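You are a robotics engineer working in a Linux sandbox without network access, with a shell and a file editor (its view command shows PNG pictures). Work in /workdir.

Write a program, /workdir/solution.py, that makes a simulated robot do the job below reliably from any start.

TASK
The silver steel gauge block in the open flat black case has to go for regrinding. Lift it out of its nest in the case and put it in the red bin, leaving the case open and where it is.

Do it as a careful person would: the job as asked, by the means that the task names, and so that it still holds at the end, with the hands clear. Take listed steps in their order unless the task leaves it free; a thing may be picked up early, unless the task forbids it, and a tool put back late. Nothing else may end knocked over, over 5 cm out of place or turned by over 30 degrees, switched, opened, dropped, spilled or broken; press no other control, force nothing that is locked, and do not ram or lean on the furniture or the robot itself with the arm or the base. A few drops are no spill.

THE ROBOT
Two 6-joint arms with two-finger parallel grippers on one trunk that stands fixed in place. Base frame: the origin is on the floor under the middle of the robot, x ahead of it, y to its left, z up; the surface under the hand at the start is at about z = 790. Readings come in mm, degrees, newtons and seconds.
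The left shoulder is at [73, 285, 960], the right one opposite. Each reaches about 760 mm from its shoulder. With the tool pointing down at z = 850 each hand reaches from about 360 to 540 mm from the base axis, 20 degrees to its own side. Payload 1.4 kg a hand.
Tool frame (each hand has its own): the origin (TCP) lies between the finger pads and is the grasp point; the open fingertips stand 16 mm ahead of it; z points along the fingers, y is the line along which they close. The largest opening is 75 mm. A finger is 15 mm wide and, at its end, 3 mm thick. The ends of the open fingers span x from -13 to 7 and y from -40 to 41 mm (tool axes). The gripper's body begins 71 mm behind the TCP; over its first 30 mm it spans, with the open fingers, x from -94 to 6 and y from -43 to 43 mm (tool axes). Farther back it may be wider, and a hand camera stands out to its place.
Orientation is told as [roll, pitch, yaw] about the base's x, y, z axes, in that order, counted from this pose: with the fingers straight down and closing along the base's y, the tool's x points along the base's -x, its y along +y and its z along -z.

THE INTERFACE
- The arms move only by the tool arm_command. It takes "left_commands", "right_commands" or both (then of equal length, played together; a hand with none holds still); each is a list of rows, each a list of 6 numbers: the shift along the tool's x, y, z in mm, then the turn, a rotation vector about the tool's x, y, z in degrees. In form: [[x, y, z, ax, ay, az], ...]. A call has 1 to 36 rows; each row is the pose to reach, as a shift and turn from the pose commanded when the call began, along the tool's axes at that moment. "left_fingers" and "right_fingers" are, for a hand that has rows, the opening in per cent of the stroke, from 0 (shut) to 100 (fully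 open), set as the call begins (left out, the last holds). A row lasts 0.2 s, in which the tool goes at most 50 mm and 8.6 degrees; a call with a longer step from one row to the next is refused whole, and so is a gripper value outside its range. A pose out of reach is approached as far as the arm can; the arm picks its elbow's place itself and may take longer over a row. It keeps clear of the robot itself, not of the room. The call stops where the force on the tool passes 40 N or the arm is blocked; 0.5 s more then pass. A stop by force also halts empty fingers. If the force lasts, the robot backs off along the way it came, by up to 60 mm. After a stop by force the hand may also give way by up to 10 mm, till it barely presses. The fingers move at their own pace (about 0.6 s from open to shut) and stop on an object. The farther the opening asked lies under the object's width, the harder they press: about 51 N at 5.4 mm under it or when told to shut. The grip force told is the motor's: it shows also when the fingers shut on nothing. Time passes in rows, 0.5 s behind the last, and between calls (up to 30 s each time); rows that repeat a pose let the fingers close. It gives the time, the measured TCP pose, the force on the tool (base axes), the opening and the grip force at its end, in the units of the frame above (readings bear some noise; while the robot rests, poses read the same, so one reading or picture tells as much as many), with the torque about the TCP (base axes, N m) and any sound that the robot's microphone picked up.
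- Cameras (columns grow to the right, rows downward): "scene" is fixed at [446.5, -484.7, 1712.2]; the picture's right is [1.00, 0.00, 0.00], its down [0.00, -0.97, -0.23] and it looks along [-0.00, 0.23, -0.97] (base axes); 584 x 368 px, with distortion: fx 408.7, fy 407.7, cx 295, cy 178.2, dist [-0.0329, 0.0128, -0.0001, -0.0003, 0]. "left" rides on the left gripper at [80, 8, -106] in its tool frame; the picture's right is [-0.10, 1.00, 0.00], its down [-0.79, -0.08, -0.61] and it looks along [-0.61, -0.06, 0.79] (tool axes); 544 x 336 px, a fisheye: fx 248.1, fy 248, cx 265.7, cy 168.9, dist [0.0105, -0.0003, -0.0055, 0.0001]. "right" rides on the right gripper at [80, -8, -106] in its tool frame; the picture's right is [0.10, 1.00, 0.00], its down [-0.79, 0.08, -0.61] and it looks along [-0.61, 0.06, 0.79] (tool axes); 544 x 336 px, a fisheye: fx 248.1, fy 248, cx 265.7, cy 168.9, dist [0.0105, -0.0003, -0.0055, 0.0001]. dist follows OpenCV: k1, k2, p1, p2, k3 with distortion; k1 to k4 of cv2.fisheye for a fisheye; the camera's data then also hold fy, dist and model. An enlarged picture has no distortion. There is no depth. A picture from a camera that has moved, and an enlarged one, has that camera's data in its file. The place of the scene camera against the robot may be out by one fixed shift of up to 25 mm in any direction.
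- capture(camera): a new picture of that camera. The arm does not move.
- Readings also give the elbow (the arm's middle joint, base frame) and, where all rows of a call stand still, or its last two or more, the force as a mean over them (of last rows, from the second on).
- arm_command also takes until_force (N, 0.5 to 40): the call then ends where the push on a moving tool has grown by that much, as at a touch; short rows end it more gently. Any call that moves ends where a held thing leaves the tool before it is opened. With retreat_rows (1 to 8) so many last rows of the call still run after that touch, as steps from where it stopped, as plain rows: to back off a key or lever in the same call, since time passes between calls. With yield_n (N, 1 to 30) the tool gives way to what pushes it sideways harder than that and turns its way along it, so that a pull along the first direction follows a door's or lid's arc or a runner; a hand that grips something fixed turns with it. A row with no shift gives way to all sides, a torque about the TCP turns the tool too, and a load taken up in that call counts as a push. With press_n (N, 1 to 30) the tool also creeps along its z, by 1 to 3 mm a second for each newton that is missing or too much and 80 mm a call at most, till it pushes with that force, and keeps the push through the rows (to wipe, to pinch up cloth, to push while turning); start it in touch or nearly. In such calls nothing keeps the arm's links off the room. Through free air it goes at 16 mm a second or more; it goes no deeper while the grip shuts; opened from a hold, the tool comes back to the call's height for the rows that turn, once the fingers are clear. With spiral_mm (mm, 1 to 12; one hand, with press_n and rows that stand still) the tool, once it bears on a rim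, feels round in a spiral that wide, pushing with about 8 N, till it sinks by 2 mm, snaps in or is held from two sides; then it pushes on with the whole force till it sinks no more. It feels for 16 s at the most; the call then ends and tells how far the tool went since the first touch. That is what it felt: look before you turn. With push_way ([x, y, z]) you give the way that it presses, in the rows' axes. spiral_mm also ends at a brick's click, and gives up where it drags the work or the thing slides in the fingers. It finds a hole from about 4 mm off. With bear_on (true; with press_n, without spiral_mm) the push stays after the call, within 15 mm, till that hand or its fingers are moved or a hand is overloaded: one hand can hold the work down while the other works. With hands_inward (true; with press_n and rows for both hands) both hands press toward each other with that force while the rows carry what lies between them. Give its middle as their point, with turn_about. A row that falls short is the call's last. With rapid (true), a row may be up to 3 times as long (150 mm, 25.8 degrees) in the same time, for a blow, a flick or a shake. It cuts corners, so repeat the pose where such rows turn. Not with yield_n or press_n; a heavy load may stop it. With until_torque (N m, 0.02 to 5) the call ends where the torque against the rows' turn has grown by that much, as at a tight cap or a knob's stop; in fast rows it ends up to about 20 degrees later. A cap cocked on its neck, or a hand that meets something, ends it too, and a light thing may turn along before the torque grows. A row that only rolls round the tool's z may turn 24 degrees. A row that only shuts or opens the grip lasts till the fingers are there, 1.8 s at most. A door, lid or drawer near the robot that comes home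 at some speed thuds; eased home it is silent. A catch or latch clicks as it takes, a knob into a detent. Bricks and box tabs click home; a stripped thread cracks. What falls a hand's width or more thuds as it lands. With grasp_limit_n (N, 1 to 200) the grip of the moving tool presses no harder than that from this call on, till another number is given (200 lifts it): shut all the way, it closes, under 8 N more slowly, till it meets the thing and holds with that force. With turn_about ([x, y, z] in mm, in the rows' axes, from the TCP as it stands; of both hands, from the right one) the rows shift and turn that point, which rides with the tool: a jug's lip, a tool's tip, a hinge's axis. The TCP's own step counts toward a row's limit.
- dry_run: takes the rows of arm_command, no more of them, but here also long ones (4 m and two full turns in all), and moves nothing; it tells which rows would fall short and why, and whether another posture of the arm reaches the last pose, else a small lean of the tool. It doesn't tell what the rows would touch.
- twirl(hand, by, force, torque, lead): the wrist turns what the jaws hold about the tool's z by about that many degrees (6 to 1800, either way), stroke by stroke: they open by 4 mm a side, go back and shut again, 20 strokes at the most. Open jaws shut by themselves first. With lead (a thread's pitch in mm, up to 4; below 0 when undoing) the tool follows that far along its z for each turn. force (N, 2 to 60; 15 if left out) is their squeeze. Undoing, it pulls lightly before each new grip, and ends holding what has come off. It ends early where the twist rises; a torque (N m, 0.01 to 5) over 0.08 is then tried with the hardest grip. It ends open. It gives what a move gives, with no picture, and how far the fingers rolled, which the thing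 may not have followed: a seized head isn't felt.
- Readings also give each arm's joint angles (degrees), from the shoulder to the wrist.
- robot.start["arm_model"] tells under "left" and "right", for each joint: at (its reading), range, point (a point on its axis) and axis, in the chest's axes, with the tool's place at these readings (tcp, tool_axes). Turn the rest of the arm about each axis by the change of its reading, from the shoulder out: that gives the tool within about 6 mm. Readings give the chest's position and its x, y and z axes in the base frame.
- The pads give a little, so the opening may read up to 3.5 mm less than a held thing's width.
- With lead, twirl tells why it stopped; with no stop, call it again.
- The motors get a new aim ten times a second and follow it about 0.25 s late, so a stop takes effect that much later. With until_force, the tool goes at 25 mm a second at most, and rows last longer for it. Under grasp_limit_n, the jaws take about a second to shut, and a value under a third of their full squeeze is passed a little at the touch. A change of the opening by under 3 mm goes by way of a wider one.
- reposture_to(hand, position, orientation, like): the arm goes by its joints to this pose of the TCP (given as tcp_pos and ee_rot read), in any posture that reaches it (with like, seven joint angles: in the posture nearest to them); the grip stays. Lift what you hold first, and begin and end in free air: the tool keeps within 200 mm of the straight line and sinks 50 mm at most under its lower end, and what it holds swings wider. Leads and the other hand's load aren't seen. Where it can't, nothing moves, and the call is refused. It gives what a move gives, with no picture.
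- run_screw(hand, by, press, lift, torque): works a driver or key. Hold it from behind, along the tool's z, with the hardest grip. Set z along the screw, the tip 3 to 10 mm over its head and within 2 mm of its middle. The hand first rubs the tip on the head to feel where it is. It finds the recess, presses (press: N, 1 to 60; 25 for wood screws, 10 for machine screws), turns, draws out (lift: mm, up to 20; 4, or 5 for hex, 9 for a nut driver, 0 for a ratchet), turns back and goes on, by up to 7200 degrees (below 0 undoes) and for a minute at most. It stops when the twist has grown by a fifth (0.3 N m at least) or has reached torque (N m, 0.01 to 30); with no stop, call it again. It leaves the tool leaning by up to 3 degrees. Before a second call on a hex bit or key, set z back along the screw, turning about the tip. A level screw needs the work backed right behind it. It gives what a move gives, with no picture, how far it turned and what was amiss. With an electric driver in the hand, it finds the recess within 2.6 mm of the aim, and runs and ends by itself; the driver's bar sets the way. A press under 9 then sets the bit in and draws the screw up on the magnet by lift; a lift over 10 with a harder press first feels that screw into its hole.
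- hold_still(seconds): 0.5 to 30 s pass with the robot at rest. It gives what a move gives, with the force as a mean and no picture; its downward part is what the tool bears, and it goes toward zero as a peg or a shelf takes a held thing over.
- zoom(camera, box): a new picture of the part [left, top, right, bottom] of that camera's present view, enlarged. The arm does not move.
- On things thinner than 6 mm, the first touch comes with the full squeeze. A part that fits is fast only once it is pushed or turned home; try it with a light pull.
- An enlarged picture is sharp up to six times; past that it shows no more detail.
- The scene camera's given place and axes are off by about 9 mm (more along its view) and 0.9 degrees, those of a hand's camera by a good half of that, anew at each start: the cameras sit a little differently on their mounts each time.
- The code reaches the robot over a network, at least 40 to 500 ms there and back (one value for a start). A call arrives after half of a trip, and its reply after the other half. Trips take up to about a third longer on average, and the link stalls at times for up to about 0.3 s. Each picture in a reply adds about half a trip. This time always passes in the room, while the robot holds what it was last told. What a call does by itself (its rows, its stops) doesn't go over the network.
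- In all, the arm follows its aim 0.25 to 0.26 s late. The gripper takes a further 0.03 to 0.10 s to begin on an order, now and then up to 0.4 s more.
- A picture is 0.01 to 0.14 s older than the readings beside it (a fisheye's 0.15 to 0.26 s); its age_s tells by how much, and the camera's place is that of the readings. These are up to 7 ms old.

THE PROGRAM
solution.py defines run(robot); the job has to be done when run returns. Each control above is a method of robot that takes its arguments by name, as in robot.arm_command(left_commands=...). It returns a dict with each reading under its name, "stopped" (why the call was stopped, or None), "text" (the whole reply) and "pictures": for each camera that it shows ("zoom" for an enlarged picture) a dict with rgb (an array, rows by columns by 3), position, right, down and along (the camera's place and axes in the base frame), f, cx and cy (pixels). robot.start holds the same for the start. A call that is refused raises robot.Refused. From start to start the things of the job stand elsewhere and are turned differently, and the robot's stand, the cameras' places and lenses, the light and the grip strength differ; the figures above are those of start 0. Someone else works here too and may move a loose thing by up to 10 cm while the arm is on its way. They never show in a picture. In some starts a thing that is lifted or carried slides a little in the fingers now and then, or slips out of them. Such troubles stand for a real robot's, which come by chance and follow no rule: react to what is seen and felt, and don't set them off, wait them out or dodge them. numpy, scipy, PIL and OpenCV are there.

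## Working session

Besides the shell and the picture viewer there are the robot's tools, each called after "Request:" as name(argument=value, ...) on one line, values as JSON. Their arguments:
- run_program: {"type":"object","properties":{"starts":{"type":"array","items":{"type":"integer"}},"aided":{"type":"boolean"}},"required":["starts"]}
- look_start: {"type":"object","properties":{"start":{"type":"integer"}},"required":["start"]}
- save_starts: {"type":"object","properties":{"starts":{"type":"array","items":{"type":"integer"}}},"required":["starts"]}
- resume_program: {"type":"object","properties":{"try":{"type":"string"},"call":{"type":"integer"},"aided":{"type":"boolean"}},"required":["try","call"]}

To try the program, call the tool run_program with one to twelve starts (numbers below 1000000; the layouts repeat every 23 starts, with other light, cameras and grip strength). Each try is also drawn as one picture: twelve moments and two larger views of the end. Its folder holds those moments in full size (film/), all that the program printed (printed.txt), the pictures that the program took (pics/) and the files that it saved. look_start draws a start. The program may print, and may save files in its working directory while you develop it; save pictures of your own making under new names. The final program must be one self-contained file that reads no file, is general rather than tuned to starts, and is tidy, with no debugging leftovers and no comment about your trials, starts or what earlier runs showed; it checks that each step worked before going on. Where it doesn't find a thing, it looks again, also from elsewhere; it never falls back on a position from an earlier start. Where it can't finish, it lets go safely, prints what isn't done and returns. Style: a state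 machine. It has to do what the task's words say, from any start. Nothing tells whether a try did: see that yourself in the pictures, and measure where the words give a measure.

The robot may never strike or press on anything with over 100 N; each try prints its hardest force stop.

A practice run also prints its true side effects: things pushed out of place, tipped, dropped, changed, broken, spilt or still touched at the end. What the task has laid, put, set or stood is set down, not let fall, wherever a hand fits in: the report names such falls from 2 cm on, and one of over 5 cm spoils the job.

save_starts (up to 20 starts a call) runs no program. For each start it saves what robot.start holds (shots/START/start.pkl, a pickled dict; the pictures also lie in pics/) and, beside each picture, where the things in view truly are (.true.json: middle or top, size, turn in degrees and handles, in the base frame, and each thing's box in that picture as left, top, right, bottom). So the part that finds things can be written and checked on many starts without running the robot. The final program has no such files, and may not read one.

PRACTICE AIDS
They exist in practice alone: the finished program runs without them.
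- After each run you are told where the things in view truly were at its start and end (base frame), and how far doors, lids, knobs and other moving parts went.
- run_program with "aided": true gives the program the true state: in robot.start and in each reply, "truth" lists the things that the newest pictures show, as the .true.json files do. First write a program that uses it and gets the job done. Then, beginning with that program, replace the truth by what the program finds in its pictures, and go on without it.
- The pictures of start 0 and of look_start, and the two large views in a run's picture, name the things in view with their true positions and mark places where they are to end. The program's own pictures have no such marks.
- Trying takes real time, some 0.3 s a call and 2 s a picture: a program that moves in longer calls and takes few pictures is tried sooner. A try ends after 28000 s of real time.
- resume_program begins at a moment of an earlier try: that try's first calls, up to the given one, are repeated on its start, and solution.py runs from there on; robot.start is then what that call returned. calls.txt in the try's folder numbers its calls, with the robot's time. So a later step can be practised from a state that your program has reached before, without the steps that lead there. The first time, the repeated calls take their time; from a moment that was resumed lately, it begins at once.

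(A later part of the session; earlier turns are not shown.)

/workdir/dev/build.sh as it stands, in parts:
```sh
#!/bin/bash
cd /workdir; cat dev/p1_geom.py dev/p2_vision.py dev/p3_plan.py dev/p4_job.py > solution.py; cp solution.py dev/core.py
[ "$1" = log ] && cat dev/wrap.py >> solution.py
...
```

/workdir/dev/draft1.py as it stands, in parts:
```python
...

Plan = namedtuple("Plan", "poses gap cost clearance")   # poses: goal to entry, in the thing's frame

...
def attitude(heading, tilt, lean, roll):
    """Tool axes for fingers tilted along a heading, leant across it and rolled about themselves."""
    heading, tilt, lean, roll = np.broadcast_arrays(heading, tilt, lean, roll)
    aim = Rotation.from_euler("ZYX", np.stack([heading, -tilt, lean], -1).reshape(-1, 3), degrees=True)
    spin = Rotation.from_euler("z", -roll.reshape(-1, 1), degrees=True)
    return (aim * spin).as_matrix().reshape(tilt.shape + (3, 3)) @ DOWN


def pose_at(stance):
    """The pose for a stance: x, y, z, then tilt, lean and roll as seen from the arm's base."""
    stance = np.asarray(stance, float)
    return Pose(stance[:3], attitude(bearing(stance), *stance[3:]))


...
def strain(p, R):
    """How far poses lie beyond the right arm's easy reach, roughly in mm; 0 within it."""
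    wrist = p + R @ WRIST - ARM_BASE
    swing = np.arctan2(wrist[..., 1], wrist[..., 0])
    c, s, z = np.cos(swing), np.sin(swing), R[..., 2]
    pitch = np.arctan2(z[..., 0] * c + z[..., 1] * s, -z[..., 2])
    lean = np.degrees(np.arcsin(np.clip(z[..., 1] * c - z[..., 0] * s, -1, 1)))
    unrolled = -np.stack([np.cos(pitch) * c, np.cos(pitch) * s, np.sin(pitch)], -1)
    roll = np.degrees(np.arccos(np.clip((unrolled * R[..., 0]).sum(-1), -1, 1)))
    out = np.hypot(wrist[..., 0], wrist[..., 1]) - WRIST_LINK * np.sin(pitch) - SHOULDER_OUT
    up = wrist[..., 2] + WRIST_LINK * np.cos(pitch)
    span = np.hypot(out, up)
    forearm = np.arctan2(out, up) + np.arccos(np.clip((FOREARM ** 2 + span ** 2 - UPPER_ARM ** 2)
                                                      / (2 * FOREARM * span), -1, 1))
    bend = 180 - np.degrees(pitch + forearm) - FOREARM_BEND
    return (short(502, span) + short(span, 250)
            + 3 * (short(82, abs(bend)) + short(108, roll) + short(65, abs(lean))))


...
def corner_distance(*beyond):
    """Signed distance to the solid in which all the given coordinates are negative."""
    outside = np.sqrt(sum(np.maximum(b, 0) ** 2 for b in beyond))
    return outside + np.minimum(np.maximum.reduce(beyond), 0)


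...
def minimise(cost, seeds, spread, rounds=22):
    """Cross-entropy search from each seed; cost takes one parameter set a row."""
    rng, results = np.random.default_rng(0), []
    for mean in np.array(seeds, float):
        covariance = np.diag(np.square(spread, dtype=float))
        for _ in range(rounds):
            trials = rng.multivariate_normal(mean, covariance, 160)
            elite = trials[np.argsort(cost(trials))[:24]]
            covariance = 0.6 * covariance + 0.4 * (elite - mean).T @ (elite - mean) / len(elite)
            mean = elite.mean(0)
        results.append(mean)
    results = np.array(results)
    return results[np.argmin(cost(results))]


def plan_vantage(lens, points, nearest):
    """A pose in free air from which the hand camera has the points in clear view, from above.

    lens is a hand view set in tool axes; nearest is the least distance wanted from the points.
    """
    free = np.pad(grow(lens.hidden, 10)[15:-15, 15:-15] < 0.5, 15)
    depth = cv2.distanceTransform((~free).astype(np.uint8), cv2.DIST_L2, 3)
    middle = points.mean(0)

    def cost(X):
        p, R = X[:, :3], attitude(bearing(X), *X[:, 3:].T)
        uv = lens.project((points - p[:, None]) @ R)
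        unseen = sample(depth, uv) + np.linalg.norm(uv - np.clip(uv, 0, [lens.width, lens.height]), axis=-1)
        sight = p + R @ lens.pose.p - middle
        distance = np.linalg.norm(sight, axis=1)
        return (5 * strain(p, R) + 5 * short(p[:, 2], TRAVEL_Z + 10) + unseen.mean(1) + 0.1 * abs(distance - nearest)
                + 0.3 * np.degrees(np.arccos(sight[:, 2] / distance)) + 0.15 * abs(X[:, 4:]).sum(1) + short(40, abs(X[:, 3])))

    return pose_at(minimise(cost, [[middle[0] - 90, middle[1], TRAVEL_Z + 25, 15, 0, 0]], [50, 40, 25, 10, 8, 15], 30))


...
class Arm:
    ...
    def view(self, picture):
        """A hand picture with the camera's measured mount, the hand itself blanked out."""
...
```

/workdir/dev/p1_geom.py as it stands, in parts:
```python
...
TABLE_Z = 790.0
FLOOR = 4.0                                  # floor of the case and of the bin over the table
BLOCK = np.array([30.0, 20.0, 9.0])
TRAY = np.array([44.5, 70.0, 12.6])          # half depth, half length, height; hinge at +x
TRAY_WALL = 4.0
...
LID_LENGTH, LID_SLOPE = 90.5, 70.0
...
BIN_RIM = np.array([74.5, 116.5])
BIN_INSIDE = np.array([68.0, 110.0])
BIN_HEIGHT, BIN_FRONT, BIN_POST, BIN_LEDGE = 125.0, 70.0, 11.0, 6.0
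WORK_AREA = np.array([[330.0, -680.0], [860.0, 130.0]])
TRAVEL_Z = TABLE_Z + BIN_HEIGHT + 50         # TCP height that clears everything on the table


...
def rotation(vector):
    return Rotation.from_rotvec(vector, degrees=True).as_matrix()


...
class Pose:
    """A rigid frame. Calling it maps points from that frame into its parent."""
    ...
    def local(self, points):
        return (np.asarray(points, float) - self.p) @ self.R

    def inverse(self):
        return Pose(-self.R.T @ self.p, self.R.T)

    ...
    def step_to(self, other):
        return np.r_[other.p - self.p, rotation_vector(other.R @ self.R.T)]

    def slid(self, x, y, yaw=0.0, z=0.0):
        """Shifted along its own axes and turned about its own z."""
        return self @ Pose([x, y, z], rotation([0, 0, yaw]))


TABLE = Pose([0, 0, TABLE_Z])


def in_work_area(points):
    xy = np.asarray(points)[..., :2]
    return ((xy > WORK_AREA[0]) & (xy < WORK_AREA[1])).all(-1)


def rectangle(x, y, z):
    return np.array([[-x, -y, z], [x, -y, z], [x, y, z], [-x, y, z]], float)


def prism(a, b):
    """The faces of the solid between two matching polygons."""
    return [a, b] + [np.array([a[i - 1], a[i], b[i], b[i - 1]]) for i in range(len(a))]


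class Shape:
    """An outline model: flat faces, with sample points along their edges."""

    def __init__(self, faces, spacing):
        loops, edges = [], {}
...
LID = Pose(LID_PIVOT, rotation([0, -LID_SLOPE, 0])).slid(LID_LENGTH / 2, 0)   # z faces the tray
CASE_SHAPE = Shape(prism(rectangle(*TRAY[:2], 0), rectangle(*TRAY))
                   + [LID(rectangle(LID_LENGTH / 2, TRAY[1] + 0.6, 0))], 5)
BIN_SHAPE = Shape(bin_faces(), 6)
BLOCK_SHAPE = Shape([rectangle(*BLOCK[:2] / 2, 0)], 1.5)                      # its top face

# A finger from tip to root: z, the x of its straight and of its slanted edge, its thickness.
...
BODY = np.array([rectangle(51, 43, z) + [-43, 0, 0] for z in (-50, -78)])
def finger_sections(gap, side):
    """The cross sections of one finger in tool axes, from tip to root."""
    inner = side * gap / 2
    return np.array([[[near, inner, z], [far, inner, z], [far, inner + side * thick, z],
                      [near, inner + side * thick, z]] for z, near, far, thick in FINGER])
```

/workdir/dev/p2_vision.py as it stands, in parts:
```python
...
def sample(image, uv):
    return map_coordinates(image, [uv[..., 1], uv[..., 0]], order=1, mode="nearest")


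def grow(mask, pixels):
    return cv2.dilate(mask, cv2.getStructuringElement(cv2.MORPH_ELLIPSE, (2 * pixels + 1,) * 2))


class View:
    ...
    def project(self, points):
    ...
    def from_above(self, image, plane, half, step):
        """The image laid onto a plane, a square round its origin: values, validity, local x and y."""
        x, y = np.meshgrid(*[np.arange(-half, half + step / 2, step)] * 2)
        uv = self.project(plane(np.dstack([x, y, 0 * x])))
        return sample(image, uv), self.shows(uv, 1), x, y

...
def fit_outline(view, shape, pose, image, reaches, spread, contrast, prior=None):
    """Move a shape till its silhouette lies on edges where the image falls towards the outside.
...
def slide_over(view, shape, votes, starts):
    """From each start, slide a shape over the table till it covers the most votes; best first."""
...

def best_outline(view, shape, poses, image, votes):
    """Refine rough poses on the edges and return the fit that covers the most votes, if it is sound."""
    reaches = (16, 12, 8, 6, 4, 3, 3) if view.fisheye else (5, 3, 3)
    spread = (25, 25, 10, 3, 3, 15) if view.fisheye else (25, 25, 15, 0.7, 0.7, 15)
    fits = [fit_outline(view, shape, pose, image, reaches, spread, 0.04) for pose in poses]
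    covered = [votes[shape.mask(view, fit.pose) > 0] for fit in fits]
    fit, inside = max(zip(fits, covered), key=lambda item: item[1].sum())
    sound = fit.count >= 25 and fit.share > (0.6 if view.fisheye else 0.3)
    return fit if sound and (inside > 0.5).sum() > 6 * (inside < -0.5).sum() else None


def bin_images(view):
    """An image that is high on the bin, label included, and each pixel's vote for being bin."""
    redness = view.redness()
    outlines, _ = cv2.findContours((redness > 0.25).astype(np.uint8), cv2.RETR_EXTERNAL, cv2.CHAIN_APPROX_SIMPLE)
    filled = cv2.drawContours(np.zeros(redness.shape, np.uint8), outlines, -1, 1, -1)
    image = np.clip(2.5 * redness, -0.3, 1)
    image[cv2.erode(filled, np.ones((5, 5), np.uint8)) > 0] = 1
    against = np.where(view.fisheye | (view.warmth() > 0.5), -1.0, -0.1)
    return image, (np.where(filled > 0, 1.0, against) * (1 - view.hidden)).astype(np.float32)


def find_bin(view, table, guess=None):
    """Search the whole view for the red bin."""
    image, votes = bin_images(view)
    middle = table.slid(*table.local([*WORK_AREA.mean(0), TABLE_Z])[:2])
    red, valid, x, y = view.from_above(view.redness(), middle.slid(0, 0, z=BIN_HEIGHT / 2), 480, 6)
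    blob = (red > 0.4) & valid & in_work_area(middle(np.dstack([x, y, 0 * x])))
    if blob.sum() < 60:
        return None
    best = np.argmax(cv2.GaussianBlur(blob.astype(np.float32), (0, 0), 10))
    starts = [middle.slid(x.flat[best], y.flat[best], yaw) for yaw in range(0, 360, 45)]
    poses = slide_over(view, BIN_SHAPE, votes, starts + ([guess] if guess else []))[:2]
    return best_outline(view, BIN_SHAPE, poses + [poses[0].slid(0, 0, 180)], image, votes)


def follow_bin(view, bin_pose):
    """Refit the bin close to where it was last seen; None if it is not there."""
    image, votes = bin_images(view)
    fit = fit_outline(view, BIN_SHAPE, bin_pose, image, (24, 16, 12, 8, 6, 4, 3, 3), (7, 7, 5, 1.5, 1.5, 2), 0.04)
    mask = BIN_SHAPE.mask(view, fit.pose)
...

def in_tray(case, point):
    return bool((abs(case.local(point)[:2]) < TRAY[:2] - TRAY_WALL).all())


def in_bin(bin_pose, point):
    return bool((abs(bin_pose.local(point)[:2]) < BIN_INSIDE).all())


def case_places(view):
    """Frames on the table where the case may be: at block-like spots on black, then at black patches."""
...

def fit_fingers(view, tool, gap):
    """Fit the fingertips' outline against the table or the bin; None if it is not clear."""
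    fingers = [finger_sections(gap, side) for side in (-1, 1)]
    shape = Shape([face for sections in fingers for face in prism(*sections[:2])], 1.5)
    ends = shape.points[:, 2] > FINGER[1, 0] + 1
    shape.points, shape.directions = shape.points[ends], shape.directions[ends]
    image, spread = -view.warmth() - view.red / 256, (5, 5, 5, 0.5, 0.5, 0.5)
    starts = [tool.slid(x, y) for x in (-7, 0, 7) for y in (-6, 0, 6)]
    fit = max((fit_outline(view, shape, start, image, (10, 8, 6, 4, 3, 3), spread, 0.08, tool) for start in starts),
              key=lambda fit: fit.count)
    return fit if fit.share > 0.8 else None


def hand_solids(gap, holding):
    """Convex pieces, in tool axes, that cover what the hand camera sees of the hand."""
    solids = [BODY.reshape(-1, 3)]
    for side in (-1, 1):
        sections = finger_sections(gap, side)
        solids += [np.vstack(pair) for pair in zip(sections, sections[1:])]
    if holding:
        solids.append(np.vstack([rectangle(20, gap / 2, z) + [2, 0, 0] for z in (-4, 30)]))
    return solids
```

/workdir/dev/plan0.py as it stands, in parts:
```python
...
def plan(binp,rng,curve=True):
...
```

View /tmp/a.png

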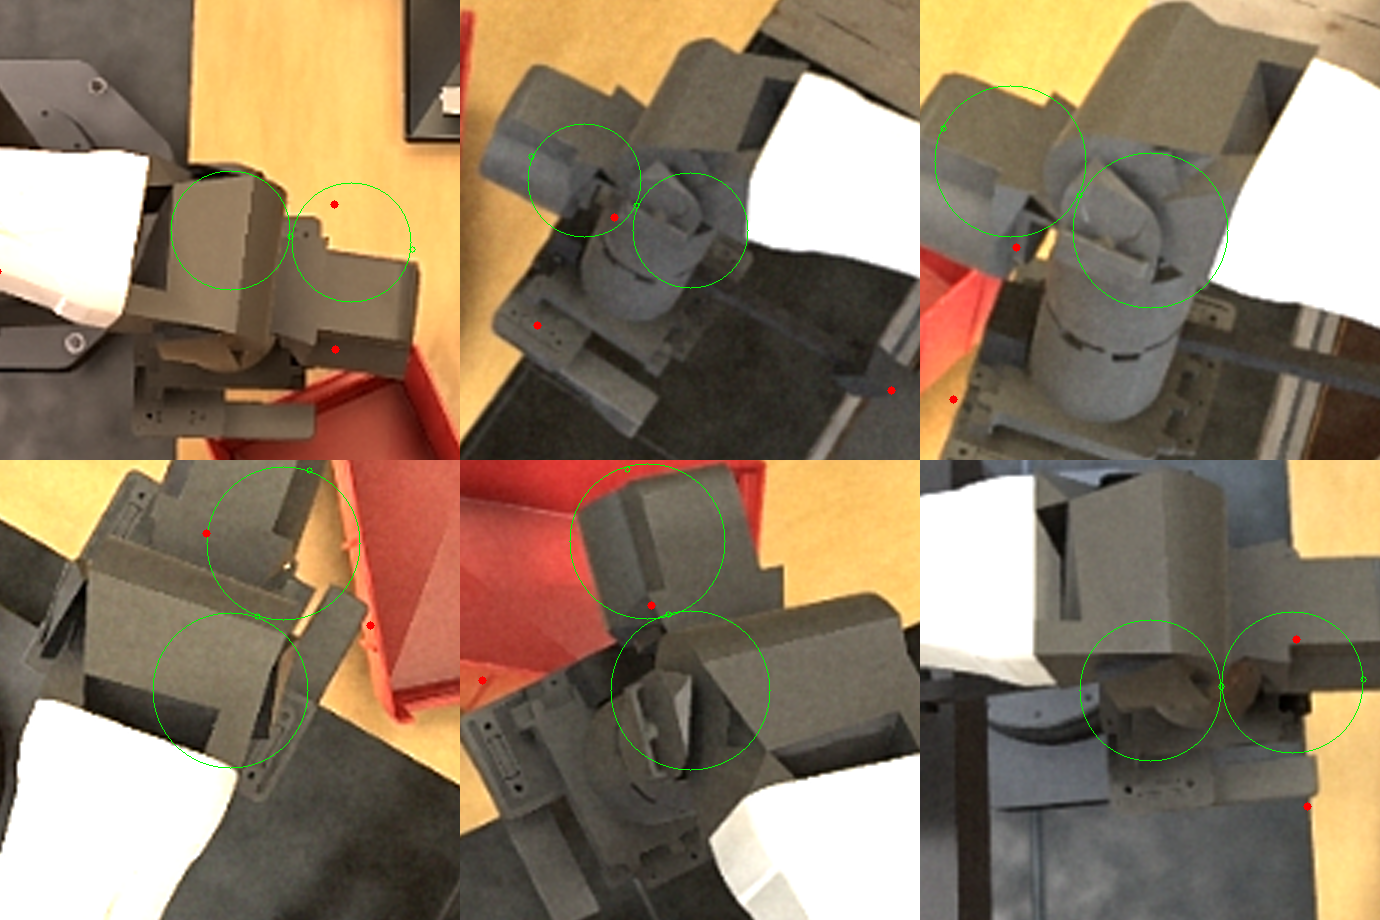

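```bash
cd /workdir && mkdir -p dev/v1 && cp dev/p[1-4]_*.py dev/v1/
python3 - <<'EOF'
import re
# ---------------- p1
s=open('dev/p1_geom.py').read()
s=s.replace('''BLOCK = np.array([30.0, 20.0, 9.0])
''','''FLAT, ON_SIDE, ON_END = (30.0, 20.0, 9.0), (30.0, 9.0, 20.0), (20.0, 9.0, 30.0)   # block: long, wide, high
''')
s=s.replace('''TRAVEL_Z = TABLE_Z + BIN_HEIGHT + 50         # TCP height that clears everything on the table
''','''CLEAR = BIN_HEIGHT + 50                      # TCP height over the table that clears everything on it
''')
s=s.replace('''def prism(a, b):''','''def box(x, y, bottom, top):
    return np.vstack([rectangle(x, y, bottom), rectangle(x, y, top)])


def prism(a, b):''')
s=s.replace('''    def slid(self, x, y, yaw=0.0, z=0.0):
        """Shifted along its own axes and turned about its own z."""
        return self @ Pose([x, y, z], rotation([0, 0, yaw]))
''','''    def slid(self, x, y, yaw=0.0, z=0.0):
        """Shifted along its own axes and turned about its own z."""
        return self @ Pose([x, y, z], rotation([0, 0, yaw]))

    def under(self, point):
        """Slid along its own xy plane to under a point."""
        return self.slid(*self.local(point)[:2])

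    def differs(self, other, mm, degrees):
        step = self.step_to(other)
        return np.linalg.norm(step[:3]) > mm or np.linalg.norm(step[3:]) > degrees


class Block(namedtuple("Block", "pose size")):
    """The gauge block: the frame of its upper face, and its size along that frame's axes."""

    @property
    def corners(self):
        return self.pose(box(self.size[0] / 2, self.size[1] / 2, -self.size[2], 0))

    def seen_from(self, frame):
        return Block(frame.inverse() @ self.pose, self.size)

    def carried_by(self, frame):
        return Block(frame @ self.pose, self.size)
''')
s=s.replace('''def rectangle(x, y, z):''','''def in_tray(case, point):
    return bool((abs(case.local(point)[:2]) < TRAY[:2] - TRAY_WALL).all())


def in_bin(bin_pose, point):
    return bool((abs(bin_pose.local(point)[:2]) < BIN_INSIDE).all())


def rectangle(x, y, z):''')
s=s.replace('''BLOCK_SHAPE = Shape([rectangle(*BLOCK[:2] / 2, 0)], 1.5)                      # its top face
''','''TOP_SHAPES = {size: Shape([rectangle(size[0] / 2, size[1] / 2, 0)], 1.2) for size in (FLAT, ON_SIDE, ON_END)}
''')
open('dev/p1_geom.py','w').write(s)

# ---------------- p2
s=open('dev/p2_vision.py').read()
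a=s.index('def best_outline'); b=s.index('def fit_fingers')
s=s[:a]+'''def best_outline(view, shape, poses, image, votes):
    """Refine rough poses on the edges and return the fit that covers the most votes, if it is sound."""
    reaches = (16, 12, 8, 6, 4, 3, 3) if view.fisheye else (5, 3, 3)
    spread = (25, 25, 10, 3, 3, 15) if view.fisheye else (25, 25, 15, 0.7, 0.7, 15)
    fits = [fit_outline(view, shape, pose, image, reaches, spread, 0.04) for pose in poses]
    covered = [votes[shape.mask(view, fit.pose) > 0] for fit in fits]
    fit, inside = max(zip(fits, covered), key=lambda item: item[1].sum())
    sound = fit.count >= 30 and fit.share > (0.72 if view.fisheye else 0.3) and in_work_area(fit.pose.p)
    return fit.pose if sound and (inside > 0.5).sum() > 6 * (inside < -0.5).sum() else None


def bin_images(view):
    """An image that is high on the bin, label included, and each pixel's vote for being bin."""
    redness = view.redness()
    outlines, _ = cv2.findContours((redness > 0.25).astype(np.uint8), cv2.RETR_EXTERNAL, cv2.CHAIN_APPROX_SIMPLE)
    filled = cv2.drawContours(np.zeros(redness.shape, np.uint8), outlines, -1, 1, -1)
    image = np.clip(2.5 * redness, -0.3, 1)
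    image[cv2.erode(filled, np.ones((5, 5), np.uint8)) > 0] = 1
    against = np.where(view.fisheye | (view.warmth() > 0.5), -1.0, -0.1)
    return image, (np.where(filled > 0, 1.0, against) * (1 - view.hidden)).astype(np.float32)


def find_bin(view, guess=None):
    """Search the whole view for the red bin."""
    image, votes = bin_images(view)
    red, valid, x, y = view.from_above(view.redness(), WORK_MIDDLE.slid(0, 0, z=BIN_HEIGHT / 2), 480, 6)
    blob = (red > 0.4) & valid & in_work_area(WORK_MIDDLE(np.dstack([x, y, 0 * x])))
    if blob.sum() < 60:
        return None
    best = np.argmax(cv2.GaussianBlur(blob.astype(np.float32), (0, 0), 10))
    starts = [WORK_MIDDLE.slid(x.flat[best], y.flat[best], yaw) for yaw in range(0, 360, 45)]
    poses = slide_over(view, BIN_SHAPE, votes, starts + ([guess] if guess else []))[:2]
    return best_outline(view, BIN_SHAPE, poses + [poses[0].slid(0, 0, 180)], image, votes)


def shows_front(view, bin_pose):
    """Whether the view tells the bin's low front from its back."""
    votes = bin_images(view)[1]
    as_fitted, reversed_ = (votes[BIN_SHAPE.mask(view, bin_pose.slid(0, 0, yaw)) > 0].sum() for yaw in (0, 180))
    return as_fitted > 1.025 * reversed_


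def follow_bin(view, bin_pose, front_known):
    """Refit the bin close to where it was last seen; None if it is not there."""
    image, votes = bin_images(view)
    for yaw in (0,) if front_known else (0, 180):
        fit = fit_outline(view, BIN_SHAPE, bin_pose.slid(0, 0, yaw), image, (24, 16, 12, 8, 6, 4, 3, 3),
                          (7, 7, 5, 1.5, 1.5, 2), 0.04)
        mask = BIN_SHAPE.mask(view, fit.pose)
        wrong = (votes[mask > 0] < -0.5).sum() + (votes[grow(mask, 30) > mask] > 0.5).sum()
        if fit.share > 0.7 and fit.count >= 30 and wrong < 0.08 * (votes[mask > 0] > 0.5).sum():
            return fit.pose.slid(0, 0, -yaw)
    return None


def black_patches(view):
    """Frames on the table at black patches of the case's size, the clearest first."""
    warmth, valid, x, y = view.from_above(view.warmth(), WORK_MIDDLE, 480, 5)
    red = view.from_above(view.red, WORK_MIDDLE, 480, 5)[0]
    wood = valid & (warmth > 0.6)
    if not wood.any():
        return []
    black = (valid & (warmth < 0.5) & (red < 0.7 * np.median(red[wood]))).astype(np.float32)
    ring = cv2.circle(np.zeros((61, 61), np.float32), (30, 30), 27, 1, 6)
    score = cv2.GaussianBlur(black, (0, 0), 7) - 2 * cv2.filter2D(black, -1, ring / ring.sum())
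    score *= in_work_area(WORK_MIDDLE(np.dstack([x, y, 0 * x])))
    peaks = np.flatnonzero((score > 0.3) & (score == maximum_filter(score, 40)))
    return [WORK_MIDDLE.slid(x.flat[i], y.flat[i]) for i in sorted(peaks, key=lambda i: -score.flat[i])]


def fit_case(view, starts):
    """The open case, from the most promising of some rough poses."""
    votes = (np.clip(5 * (0.45 - view.warmth()), -1, 1) * (1 - view.hidden)).astype(np.float32)
    return best_outline(view, CASE_SHAPE, slide_over(view, CASE_SHAPE, votes, starts)[:4], -view.red / 128, votes)


def find_case(view, around):
    """Search for the open case round a frame on the table."""
    return fit_case(view, [around.slid(0, 0, yaw).slid(x, 0) for yaw in range(0, 360, 45) for x in (-70, -10)])


def follow_case(view, case):
    """Refit the case close to where it was last seen; None if it is not there."""
    pose = fit_case(view, [case])
    return pose if pose and not pose.differs(case, 25, 8) else None


def steel_image(view):
    """The steel's top outshines black plastic, wood and red plastic alike in the blue channel."""
    return np.log(view.blue + 15)


def spot_blocks(view, floor, half, sizes, least=0.12):
    """Rough blocks at bright rectangles on a floor, round its origin, the clearest first."""
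    step = 1.0 if half < 150 else 2.0
    u, v = np.meshgrid(*[np.arange(-26, 26.1, step)] * 2)
    yaws, spots = np.arange(0, 180, 12), []
    for size in sizes:
        plane, long, wide = floor.slid(0, 0, z=size[2]), size[0] / 2, size[1] / 2
        image, valid, x, y = view.from_above(steel_image(view), plane, half, step)
        scores = []
        for yaw in np.radians(yaws):
            a, b = u * np.cos(yaw) + v * np.sin(yaw), v * np.cos(yaw) - u * np.sin(yaw)
            core = (abs(a) < long - 1.5) & (abs(b) < wide - 1.5)
            quarters = [core & (i * a >= 0) & (j * b >= 0) for i in (-1, 1) for j in (-1, 1)]
            borders = [(abs(i * p - edge - 4.5) < 2.6) & (abs(q) < span)
                       for i in (-1, 1) for p, edge, q, span in ((a, long, b, wide), (b, wide, a, long))]
            inner, outer = (np.array([cv2.filter2D(image, -1, part.astype(np.float32) / part.sum()) for part in parts])
                            for parts in (quarters, borders))
            margin = inner.min(0) - outer.max(0)
            scores.append((margin + inner.mean(0) - outer.mean(0)) / 2 * (margin > 0))
        score = np.max(scores, 0) * cv2.erode(valid.astype(np.uint8), np.ones((int(24 / step),) * 2, np.uint8))
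        peaks = np.flatnonzero((score > least) & (score == maximum_filter(score, int(30 / step))))
        turn = yaws[np.argmax(scores, 0)]
        spots += [(score.flat[i], Block(plane.slid(x.flat[i], y.flat[i], turn.flat[i]), size)) for i in peaks]
    return [block for _, block in sorted(spots, key=lambda spot: -spot[0]) if in_work_area(block.pose.p)]


def fit_block(view, rough, level):
    """Fit the block's upper face; level says that its height and tilt are known from the floor."""
    pixels_per_mm = view.focal[0] / np.linalg.norm(rough.pose.p - view.pose.p)
    reaches = np.array([4, 3, 2, 1.2, 0.8, 0.5] if level else [7, 5, 3, 2, 1.2, 0.8, 0.5, 0.4])
    spread = (10, 10, 0.7, 0.3, 0.3, 15) if level else (10, 10, 5, 6, 6, 15)
    return fit_outline(view, TOP_SHAPES[rough.size], rough.pose, steel_image(view),
                       np.maximum(reaches * pixels_per_mm, 2.5).round(), spread, 0.02)


'''+s[b:]
s=s.replace("    return fit if fit.share > 0.8 else None\n","    return fit if fit.share > 0.8 and fit.count >= 30 else None\n")
s=s.replace("solids.append(np.vstack([rectangle(20, gap / 2, z) + [2, 0, 0] for z in (-4, 30)]))","solids.append(box(20, gap / 2, -4, 30) + [2, 0, 0])")
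open('dev/p2_vision.py','w').write(s)
s=open('dev/p1_geom.py').read()
s=s.replace("TABLE = Pose([0, 0, TABLE_Z])\n","WORK_MIDDLE = Pose([*WORK_AREA.mean(0), TABLE_Z])\n")
open('dev/p1_geom.py','w').write(s)
EOF
cat > dev/p3_plan.py <<'EOF'


# ---------------------------------------------------------------- reach and planning

ARM_BASE = np.array([60.0, -300.0, 960.0])   # on the right arm's first axis, at shoulder height
SHOULDER_OUT, UPPER_ARM, FOREARM, FOREARM_BEND, WRIST_LINK = 20.0, 264.0, 252.2, 13.8, 74.0
WRIST = np.array([-44.0, 0.0, -166.3])       # where the last two axes meet, in tool axes
WRIST_MOTOR_OUT, WRIST_MOTOR_RADIUS = 70.0, 36.0
DOWN = np.diag([-1.0, 1.0, -1.0])            # the tool pointing down, closing along y
PAD = np.array([2.0, 0.0, 11.0])             # the middle of the pads' hold on a low thing
NEAR = 24.0                                  # height of the last look over the grasp
RELEASE_OPENING = 12.0
STAGES = 8

Plan = namedtuple("Plan", "poses gap cost clearance")   # poses: goal to entry, in the thing's frame


def short(value, wanted):
    return np.maximum(wanted - value, 0)


def unit(vectors):
    return vectors / np.linalg.norm(vectors, axis=-1, keepdims=True)


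def bearing(points):
    return np.degrees(np.arctan2(points[..., 1] - ARM_BASE[1], points[..., 0] - ARM_BASE[0]))


def attitude(heading, tilt, lean, roll):
    """Tool axes for fingers tilted along a heading, leant across it and rolled about themselves."""
    heading, tilt, lean, roll = np.broadcast_arrays(heading, tilt, lean, roll)
    aim = Rotation.from_euler("ZYX", np.stack([heading, -tilt, lean], -1).reshape(-1, 3), degrees=True)
    spin = Rotation.from_euler("z", -roll.reshape(-1, 1), degrees=True)
    return (aim * spin).as_matrix().reshape(tilt.shape + (3, 3)) @ DOWN


def pose_at(stance):
    """The pose for a stance: x, y, z, then tilt, lean and roll as seen from the arm's base."""
    stance = np.asarray(stance, float)
    return Pose(stance[:3], attitude(bearing(stance), *stance[3:]))


def stance_of(pose):
    turn = Rotation.from_matrix(rotation([0, 0, -bearing(pose.p)]) @ pose.R @ DOWN)
    return np.r_[pose.p, turn.as_euler("YXZ", degrees=True) * [-1, 1, -1]]


def wrist_of(p, R):
    """The wrist's place, the normal of the arm's plane, and the way the wrist's motor stands out."""
    wrist = p + R @ WRIST
    across = unit(np.cross([0, 0, 1], wrist - ARM_BASE))
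    return wrist, across, unit(np.cross(R[..., 2], across))


def strain(p, R):
    """How far poses lie beyond the right arm's easy reach, roughly in mm; 0 within it."""
    wrist, across, ahead = wrist_of(p, R)
    pitch = np.arctan2(ahead[..., 2], np.cross(ahead, across)[..., 2])
    lean = np.degrees(np.arcsin(np.clip((R[..., 2] * across).sum(-1), -1, 1)))
    roll = np.degrees(np.arccos(np.clip(-(R[..., 0] * ahead).sum(-1), -1, 1)))
    out = np.linalg.norm((wrist - ARM_BASE)[..., :2], axis=-1) - WRIST_LINK * np.sin(pitch) - SHOULDER_OUT
    up = wrist[..., 2] - ARM_BASE[2] + WRIST_LINK * np.cos(pitch)
    span = np.hypot(out, up)
    forearm = np.arctan2(out, up) + np.arccos(np.clip((FOREARM ** 2 + span ** 2 - UPPER_ARM ** 2)
                                                      / (2 * FOREARM * span), -1, 1))
    bend = 180 - np.degrees(pitch + forearm) - FOREARM_BEND
    return (short(502, span) + short(span, 250)
            + 3 * (short(82, abs(bend)) + short(108, roll) + short(65, abs(lean))))


def hand_spheres():
    """The shut hand as spheres in tool axes: centres, radii, and how each shifts per mm of opening."""
    def chain(corners, radius, side, spacing):
        points = np.vstack([np.linspace(a, b, 1 + int(np.linalg.norm(np.subtract(b, a)) / spacing), endpoint=False)
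                            for a, b in zip(corners, corners[1:])])
        return np.column_stack([points, np.full(len(points), radius), np.full(len(points), side)])

    parts = [chain(np.vstack([plate, plate[0]]), 0, 0, 17) for plate in BODY]
    for side in (-1, 1):
        sections = finger_sections(0, side)
        parts.append(chain(np.vstack([sections[::-1, 3], sections[:, 2], sections[-1, 3]]), 0, side, 11))
    parts.append(chain([(-44, 0, -85), (-44, 0, -150)], 30, 0, 18))                    # motor
    parts.append(chain([(-10, -3, -117), (80, -8, -115)], 6, 0, 13))                   # camera rod
    parts.append([(86, -8, -114, 16, 0), (-80, 0, -92, 17, 0), (*WRIST, 38, 0), (-44, 0, -200, 40, 0)])
    spheres = np.vstack(parts).astype(np.float32)
    return spheres[:, :3], spheres[:, 3], spheres[:, 4:] * np.float32([0, 0.5, 0])


HAND, HAND_RADII, HAND_PER_GAP = hand_spheres()
FINGERTIPS = HAND[:, 2] > 15


def room(distance, frame, p, R, points, radii):
    """The clearance at each pose between a solid, given in a frame, and spheres on the tool or its wrist."""
    turn = np.swapaxes(frame.R.T @ R, -1, -2).astype(np.float32)
    centres = points.astype(np.float32) @ turn + frame.local(p)[..., None, :].astype(np.float32)
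    wrist, _, ahead = wrist_of(p, R)
    motor = distance(frame.local(wrist + WRIST_MOTOR_OUT * ahead)) - WRIST_MOTOR_RADIUS
    return np.minimum((distance(centres) - radii).min(-1), motor)


def corner_distance(*beyond):
    """Signed distance to the solid in which all the given coordinates are negative."""
    outside = np.sqrt(sum(np.maximum(b, 0) ** 2 for b in beyond))
    return outside + np.minimum(np.maximum.reduce(beyond), 0)


def above_floor(points):
    return points[..., 2]


def outside_bin(points):
    x, y, z = np.moveaxis(points, -1, 0)
    return corner_distance(abs(x) - BIN_RIM[0], abs(y) - BIN_RIM[1], z - BIN_HEIGHT)


def inside_bin(points):
    x, y, z = np.moveaxis(points, -1, 0)
    top, side, front = z - BIN_HEIGHT, BIN_INSIDE[0] - abs(x), BIN_INSIDE[1] + y
    return np.minimum.reduce([corner_distance(np.minimum(side, BIN_INSIDE[1] - BIN_LEDGE - y), top),
                              corner_distance(front, z - BIN_FRONT),
                              corner_distance(front - BIN_LEDGE, side - BIN_LEDGE, top)])


def inside_bin_either_way(points):
    return np.minimum(inside_bin(points), inside_bin(points * np.float32([-1, -1, 1])))


def outside_lid(points):
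    x, y, z = np.moveaxis(points, -1, 0)
    return corner_distance(abs(x) - LID_LENGTH / 2 - 3, abs(y) - TRAY[1], abs(z + 5) - 6)


def outside_tray_wall(points):
    x, y, z = np.moveaxis(points, -1, 0)
    across = corner_distance(abs(x) - TRAY[0], abs(y) - TRAY[1])
    return corner_distance(abs(across + TRAY_WALL / 2) - TRAY_WALL / 2, z - TRAY[2])


def minimise(cost, seeds, spread, rounds=22):
    """Cross-entropy search from each seed; cost takes one parameter set a row."""
    rng, results = np.random.default_rng(0), []
    for mean in np.array(seeds, float):
        covariance = np.diag(np.square(spread, dtype=float))
        for _ in range(rounds):
            trials = rng.multivariate_normal(mean, covariance, 160)
            elite = trials[np.argsort(cost(trials))[:24]]
            covariance = 0.6 * covariance + 0.4 * (elite - mean).T @ (elite - mean) / len(elite)
            mean = elite.mean(0)
        results.append(mean)
    results = np.array(results)
    return results[np.argmin(cost(results))]


def plan_vantage(lens, points, nearest, bin_pose=None):
    """A pose in free air from which the hand camera has the points in clear view, from above.

    lens is a hand view set in tool axes; nearest is the distance wanted from the points;
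    bin_pose is given for points on the bin's floor, which must be seen over its rim.
    """
    free = np.pad(grow(lens.hidden, 10)[15:-15, 15:-15] < 0.5, 15)
    depth = cv2.distanceTransform((~free).astype(np.uint8), cv2.DIST_L2, 3)
    middle = points.mean(0)

    def cost(X):
        p, R = X[:, :3], attitude(bearing(X), *X[:, 3:].T)
        uv = lens.project((points - p[:, None]) @ R)
        unseen = sample(depth, uv) + np.linalg.norm(uv - np.clip(uv, 0, [lens.width, lens.height]), axis=-1)
        camera = p + R @ lens.pose.p
        distance = np.linalg.norm(camera - middle, axis=1)
        if bin_pose:
            eye, targets = bin_pose.local(camera)[:, None], bin_pose.local(points)
            at_rim = targets + (eye - targets) * BIN_HEIGHT / np.maximum(eye[..., 2:], BIN_HEIGHT)
            unseen += 2 * short(BIN_INSIDE - 12, abs(at_rim[..., :2])).sum(-1)
        return (5 * strain(p, R) + 5 * short(p[:, 2], TABLE_Z + CLEAR + 10) + unseen.mean(1)
                + 0.1 * abs(distance - nearest) + 0.3 * np.degrees(np.arccos((camera - middle)[:, 2] / distance))
                + 0.15 * abs(X[:, 4:]).sum(1) + short(40, abs(X[:, 3])))

    seeds = [[middle[0] - 90, middle[1], TABLE_Z + CLEAR + 25, 15, 0, roll] for roll in ((-70, 0, 70) if bin_pose else (0,))]
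    return pose_at(minimise(cost, seeds, [50, 40, 25, 10, 8, 15], 30))


def plan_grasp(block, table, case, bin_pose):
    """The best way down to the block: it is pinched deep across a side, the hand tilted clear of lid and bin."""
    floor = table.slid(0, 0, z=table.local(block.corners)[:, 2].min())
    shares = np.r_[0, np.linspace(0, 1, STAGES - 1)]
    rise = np.r_[0, np.linspace(NEAR, CLEAR - 20, STAGES - 1)]
    deepest = min(block.size[2], 18)

    def plan_for(frame, width):
        def path(X):
            tilt, lean, along, slack, shallower, back, aside, more_tilt = X.T[..., None]
            R = attitude(0, tilt + shares * more_tilt, lean, 0)
            points = HAND + HAND_PER_GAP * (width + 2 * slack[..., None])
            tips = (points[:, FINGERTIPS] * R[:, :1, 2]).sum(-1).min(1, keepdims=True)
            p = np.stack([along - R[:, :1, 0] @ PAD + shares * back, shares * aside - R[:, :1, 1] @ PAD,
                          0 * shares + np.maximum(shallower, 0) - deepest - tips], -1)
            return frame(p) + np.outer(rise, table.R[:, 2]), frame.R @ R, points[:, None]

        def rate(X):
            p, R, points = path(X)
            body = HAND[:, 2] < -20
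            tall = np.minimum(room(outside_bin, bin_pose, p, R, points, HAND_RADII),
                              room(above_floor, floor, p, R, points[..., body, :], HAND_RADII[body])).min(1)
            low, sunk = X[:, 3], -room(above_floor, floor, p[:, :1], R[:, :1], points, HAND_RADII)[:, 0]
            if case:
                tall = np.minimum(tall, room(outside_lid, case @ LID, p, R, points, HAND_RADII).min(1))
                low = np.minimum(low, room(outside_tray_wall, case, p, R, points, HAND_RADII).min(1))
            cost = (5 * strain(p, R).max(1) + short(tall, 22) + 6 * short(tall, 8) + 2 * short(low, 9) + 6 * short(low, 2)
                    + 8 * short(1, sunk) + 20 * short(deepest - X[:, 4], 6) + short(9, X[:, 3]) + 0.3 * abs(width - FLAT[1])
                    + abs(X) @ [0.2, 2, 0.8, 0, 40 / deepest, 0.02, 0.02, 0.1])
            return cost, np.minimum(tall, low) - strain(p, R).max(1) / 4

        best = minimise(lambda X: rate(X)[0], [[25, 0, 0, 6, 0, -40, 0, 0]], [14, 3, 3, 2, 2, 35, 35, 6], 26)[None]
        (p,), (R,), _ = path(best)
        poses = [block.pose.inverse() @ Pose(*pose) for pose in zip(p, R)]
        return Plan(poses, width + 2 * best[0, 3], *np.ravel(rate(best)))

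    sides = [(block.pose.slid(0, 0, yaw), block.size[0 if yaw % 180 else 1]) for yaw in (0, 90, 180, 270)]
    outward = unit((block.pose.p - ARM_BASE) * [1, 1, 0])
    return min((plan_for(frame, width) for frame, width in sides if frame.R[:, 0] @ outward > -0.4),
               key=lambda plan: plan.cost)


def plan_release(bin_pose, front_known, held, gap):
    """The best way into the bin, down to where the held block (in tool axes) meets the floor, as flat as may be."""
    points = np.vstack([HAND + HAND_PER_GAP * (gap + RELEASE_OPENING), held.corners])
    radii = np.r_[HAND_RADII, np.zeros(8)].astype(np.float32)
    lowest = np.vstack([(HAND + HAND_PER_GAP * gap)[FINGERTIPS], held.corners])
    outward = bin_pose.R.T @ (bin_pose.p - ARM_BASE)
    heading, shares = np.degrees(np.arctan2(outward[1], outward[0])), np.linspace(0, 1, STAGES)

    def path(X):
        x, y, above, tilt, lean, roll, dx, dy, more_tilt, more_lean = X.T[..., None]
        R = attitude(heading, tilt + shares * more_tilt, lean + shares * more_lean, roll)
        z = FLOOR + np.maximum(above, 0) - (R[:, 0, 2] @ lowest.T).min(1, keepdims=True)
        return np.stack([x + shares * dx, y + shares * dy, z + shares * (CLEAR - z)], -1), R

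    def rate(X):
        p, R = path(X)
        drop = p[:, 0, 2] + R[:, 0, 2] @ held.corners.mean(0) - FLOOR - FLAT[2] / 2
        p, R = bin_pose(p), bin_pose.R @ R
        free = room(inside_bin if front_known else inside_bin_either_way, bin_pose, p, R, points, radii)
        cost = (5 * strain(p, R).max(1) + 6 * short(free.min(1), 8) + 1.5 * short(free.min(1), 16)
                + 0.4 * short(free.min(1), 22) + 0.3 * short(free, 25).mean(1) + 0.7 * drop + 2 * short(13, drop)
                + abs(X) @ [0, 0.01, 0.6, 0, 0.08, 0.02, 0.02, 0.02, 0.05, 0.05])
        return cost, free.min(1) - strain(p, R).max(1) / 4

    seeds = [[0, 0, 0, 20, 0, roll, 0, 0, 5, 0] for roll in (-90, -45, 0, 45, 90)]
    best = minimise(lambda X: rate(X)[0], seeds, [25, 40, 6, 12, 10, 20, 25, 25, 8, 6], 26)[None]
    (p,), (R,) = path(best)
    return Plan([Pose(*pose) for pose in zip(p, R)], gap + RELEASE_OPENING, *np.ravel(rate(best)))
EOF
cat > dev/t8.py <<'EOF'
import sys,pickle,json,time
src=''.join(open(f'dev/{n}.py').read() for n in('p1_geom','p2_vision','p3_plan')); exec(src); np.set_printoptions(suppress=True,precision=0,linewidth=200)
for i in range(23):
    T={t['name']:t for t in json.load(open(f'shots/{i}/pics/000_scene.true.json'))['things'] if 'centre' in t}
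    b=T['gauge block']['centre']; block=Block(Pose(b[:2]+[803]),FLAT); case=Pose([b[0],b[1]+38,790]); B=Pose(T['rework bin']['centre'][:2]+[790],rotation([0,0,T['rework bin']['yaw']]))
    t=time.time(); g=plan_grasp(block,case,case,B); out=['G c%.0f clr%.0f gap%.0f %s %.1fs'%(g.cost,g.clearance,g.gap,stance_of(block.pose@g.poses[0])[2:],time.time()-t)]
    for known in (True,False):
        t=time.time(); r=plan_release(B,known,Block(g.poses[0].inverse(),FLAT),20); blk=r.poses[0]@g.poses[0].inverse()
        out.append('c%.0f clr%.0f tilt%.0f h%.0f %s %.1fs'%(r.cost,r.clearance,np.degrees(np.arccos(blk.R[2,2])),blk([0,0,-4.5])[2]-8.5,stance_of(B@r.poses[0])[3:],time.time()-t))
    print(i,B.p[:2],round(T['rework bin']['yaw']),' | '.join(out))
EOF
python3 dev/t8.py
```

```text
0 [ 483. -463.] 24 G c11 clr7 gap33 [811.  30. -11.  18.] 1.5s | c9 clr21 tilt40 h9 [-5.  7. 46.] 1.5s | c12 clr16 tilt41 h9 [-6.  7. 47.] 2.1s
1 [ 634. -375.] -2 G c12 clr7 gap33 [811.  30. -10.  16.] 1.7s | c11 clr19 tilt26 h7 [ 22.  17. -88.] 1.6s | c15 clr18 tilt48 h12 [  22.   -8. -102.] 2.3s
2 [ 516. -450.] -159 G c11 clr7 gap33 [811.  31.  -7.  12.] 1.9s | c5 clr23 tilt15 h4 [ 12. -13.  50.] 1.6s | c12 clr17 tilt43 h9 [-5. 10. 55.] 2.5s
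3 [ 560. -332.] 27 G c12 clr7 gap33 [811.  31. -10.  16.] 1.9s | c8 clr17 tilt2 h1 [ 23. -23.  47.] 1.5s | c12 clr18 tilt45 h10 [-2. 13. 66.] 2.1s
4 [ 442. -361.] 92 G c11 clr7 gap33 [811.  30. -11.  18.] 1.7s | c4 clr18 tilt1 h0 [31.  4. -9.] 1.4s | c11 clr16 tilt42 h9 [-10.  -3. -11.] 2.1s
5 [ 666. -315.] 15 G c12 clr7 gap33 [811.  30. -10.  16.] 1.6s | c15 clr15 tilt20 h5 [ 40. -23.  50.] 1.5s | c21 clr13 tilt49 h12 [  28.   -2. -108.] 2.2s
6 [ 629. -398.] 176 G c12 clr7 gap33 [811.  30. -10.  16.] 1.6s | c10 clr19 tilt26 h7 [ 22. -13.  81.] 1.5s | c14 clr19 tilt48 h12 [  21.   -9. -102.] 2.2s
7 [ 511. -457.] -22 G c11 clr7 gap33 [811.  31.  -7.  12.] 1.6s | c7 clr23 tilt15 h4 [  1.  17. -87.] 1.5s | c11 clr22 tilt45 h10 [  4. -13. -92.] 2.1s
8 [ 490. -344.] -50 G c11 clr7 gap33 [811.  30. -11.  18.] 1.6s | c5 clr23 tilt14 h4 [ 13.  12. -45.] 1.4s | c11 clr18 tilt41 h9 [ -5.  -9. -49.] 2.2s
9 [ 558. -457.] 171 G c12 clr7 gap33 [811.  30. -10.  16.] 1.8s | c7 clr23 tilt15 h4 [  6. -16.  82.] 1.5s | c11 clr22 tilt46 h10 [   5.  -13. -104.] 2.3s
10 [ 456. -418.] 146 G c11 clr7 gap33 [811.  30. -11.  18.] 1.8s | c7 clr23 tilt17 h4 [ -4. -13. 107.] 1.7s | c11 clr22 tilt45 h9 [  6.  13. 113.] 2.3s
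11 [ 507. -313.] 132 G c14 clr7 gap33 [811.  29.  -9.  16.] 1.9s | c6 clr18 tilt1 h0 [ 25.  18. -35.] 1.7s | c11 clr19 tilt42 h9 [ -6. -11. -49.] 2.5s
12 [ 567. -323.] 136 G c11 clr7 gap33 [811.  30. -11.  18.] 2.0s | c13 clr20 tilt45 h10 [ -0. -15. -56.] 1.6s | c12 clr20 tilt45 h11 [ -0. -15. -56.] 2.4s
13 [ 462. -440.] 133 G c11 clr7 gap33 [811.  30. -11.  18.] 1.9s | c9 clr22 tilt40 h9 [ -3.  -8. -64.] 1.5s | c11 clr21 tilt44 h10 [ -1. -13. -67.] 2.4s
14 [ 509. -370.] 10 G c11 clr7 gap33 [811.  31.  -8.  13.] 1.9s | c8 clr23 tilt22 h5 [  -3.    9. -109.] 1.6s | c11 clr22 tilt45 h9 [   6.  -12. -114.] 2.3s
15 [ 544. -383.] -153 G c12 clr7 gap33 [811.  30. -10.  16.] 2.0s | c5 clr23 tilt15 h4 [ 11. -13.  53.] 1.6s | c12 clr18 tilt44 h10 [-4. 12. 59.] 2.4s
16 [ 511. -361.] -104 G c11 clr7 gap33 [811.  31.  -7.  12.] 2.0s | c3 clr23 tilt15 h4 [17. -1.  6.] 1.7s | c11 clr16 tilt42 h9 [-10.  -0.   7.] 2.3s
17 [ 485. -335.] 67 G c11 clr7 gap33 [811.  30. -11.  18.] 1.8s | c4 clr18 tilt0 h0 [31. -8. 13.] 1.5s | c11 clr17 tilt42 h9 [-10.   2.  20.] 2.3s
18 [ 556. -403.] -61 G c13 clr7 gap33 [811.  35. -10.  14.] 2.0s | c6 clr23 tilt19 h5 [ 15.  10. -40.] 1.6s | c13 clr19 tilt49 h11 [ -2. -14. -47.] 2.3s
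19 [ 511. -300.] -41 G c17 clr7 gap33 [811.  27.  -9.  17.] 2.0s | c4 clr23 tilt11 h3 [ 12.  12. -48.] 1.6s | c11 clr18 tilt38 h9 [ -5.  -9. -52.] 2.2s
20 [ 677. -298.] -66 G c11 clr7 gap33 [811.  30. -11.  18.] 1.9s | c8 clr19 tilt15 h5 [ 22.   0. -27.] 1.6s | c19 clr13 tilt25 h6 [56.  7. -5.] 2.3s
21 [ 578. -387.] -121 G c11 clr7 gap33 [811.  31.  -8.  13.] 1.9s | c4 clr23 tilt14 h4 [17. -5. 21.] 1.6s | c15 clr14 tilt24 h6 [56. -7.  6.] 2.4s
22 [ 526. -410.] -103 G c11 clr7 gap33 [811.  31.  -8.  13.] 1.9s | c3 clr23 tilt14 h4 [17.  0.  0.] 1.7s | c11 clr17 tilt42 h9 [-10.  -1.  -0.] 2.3s
```

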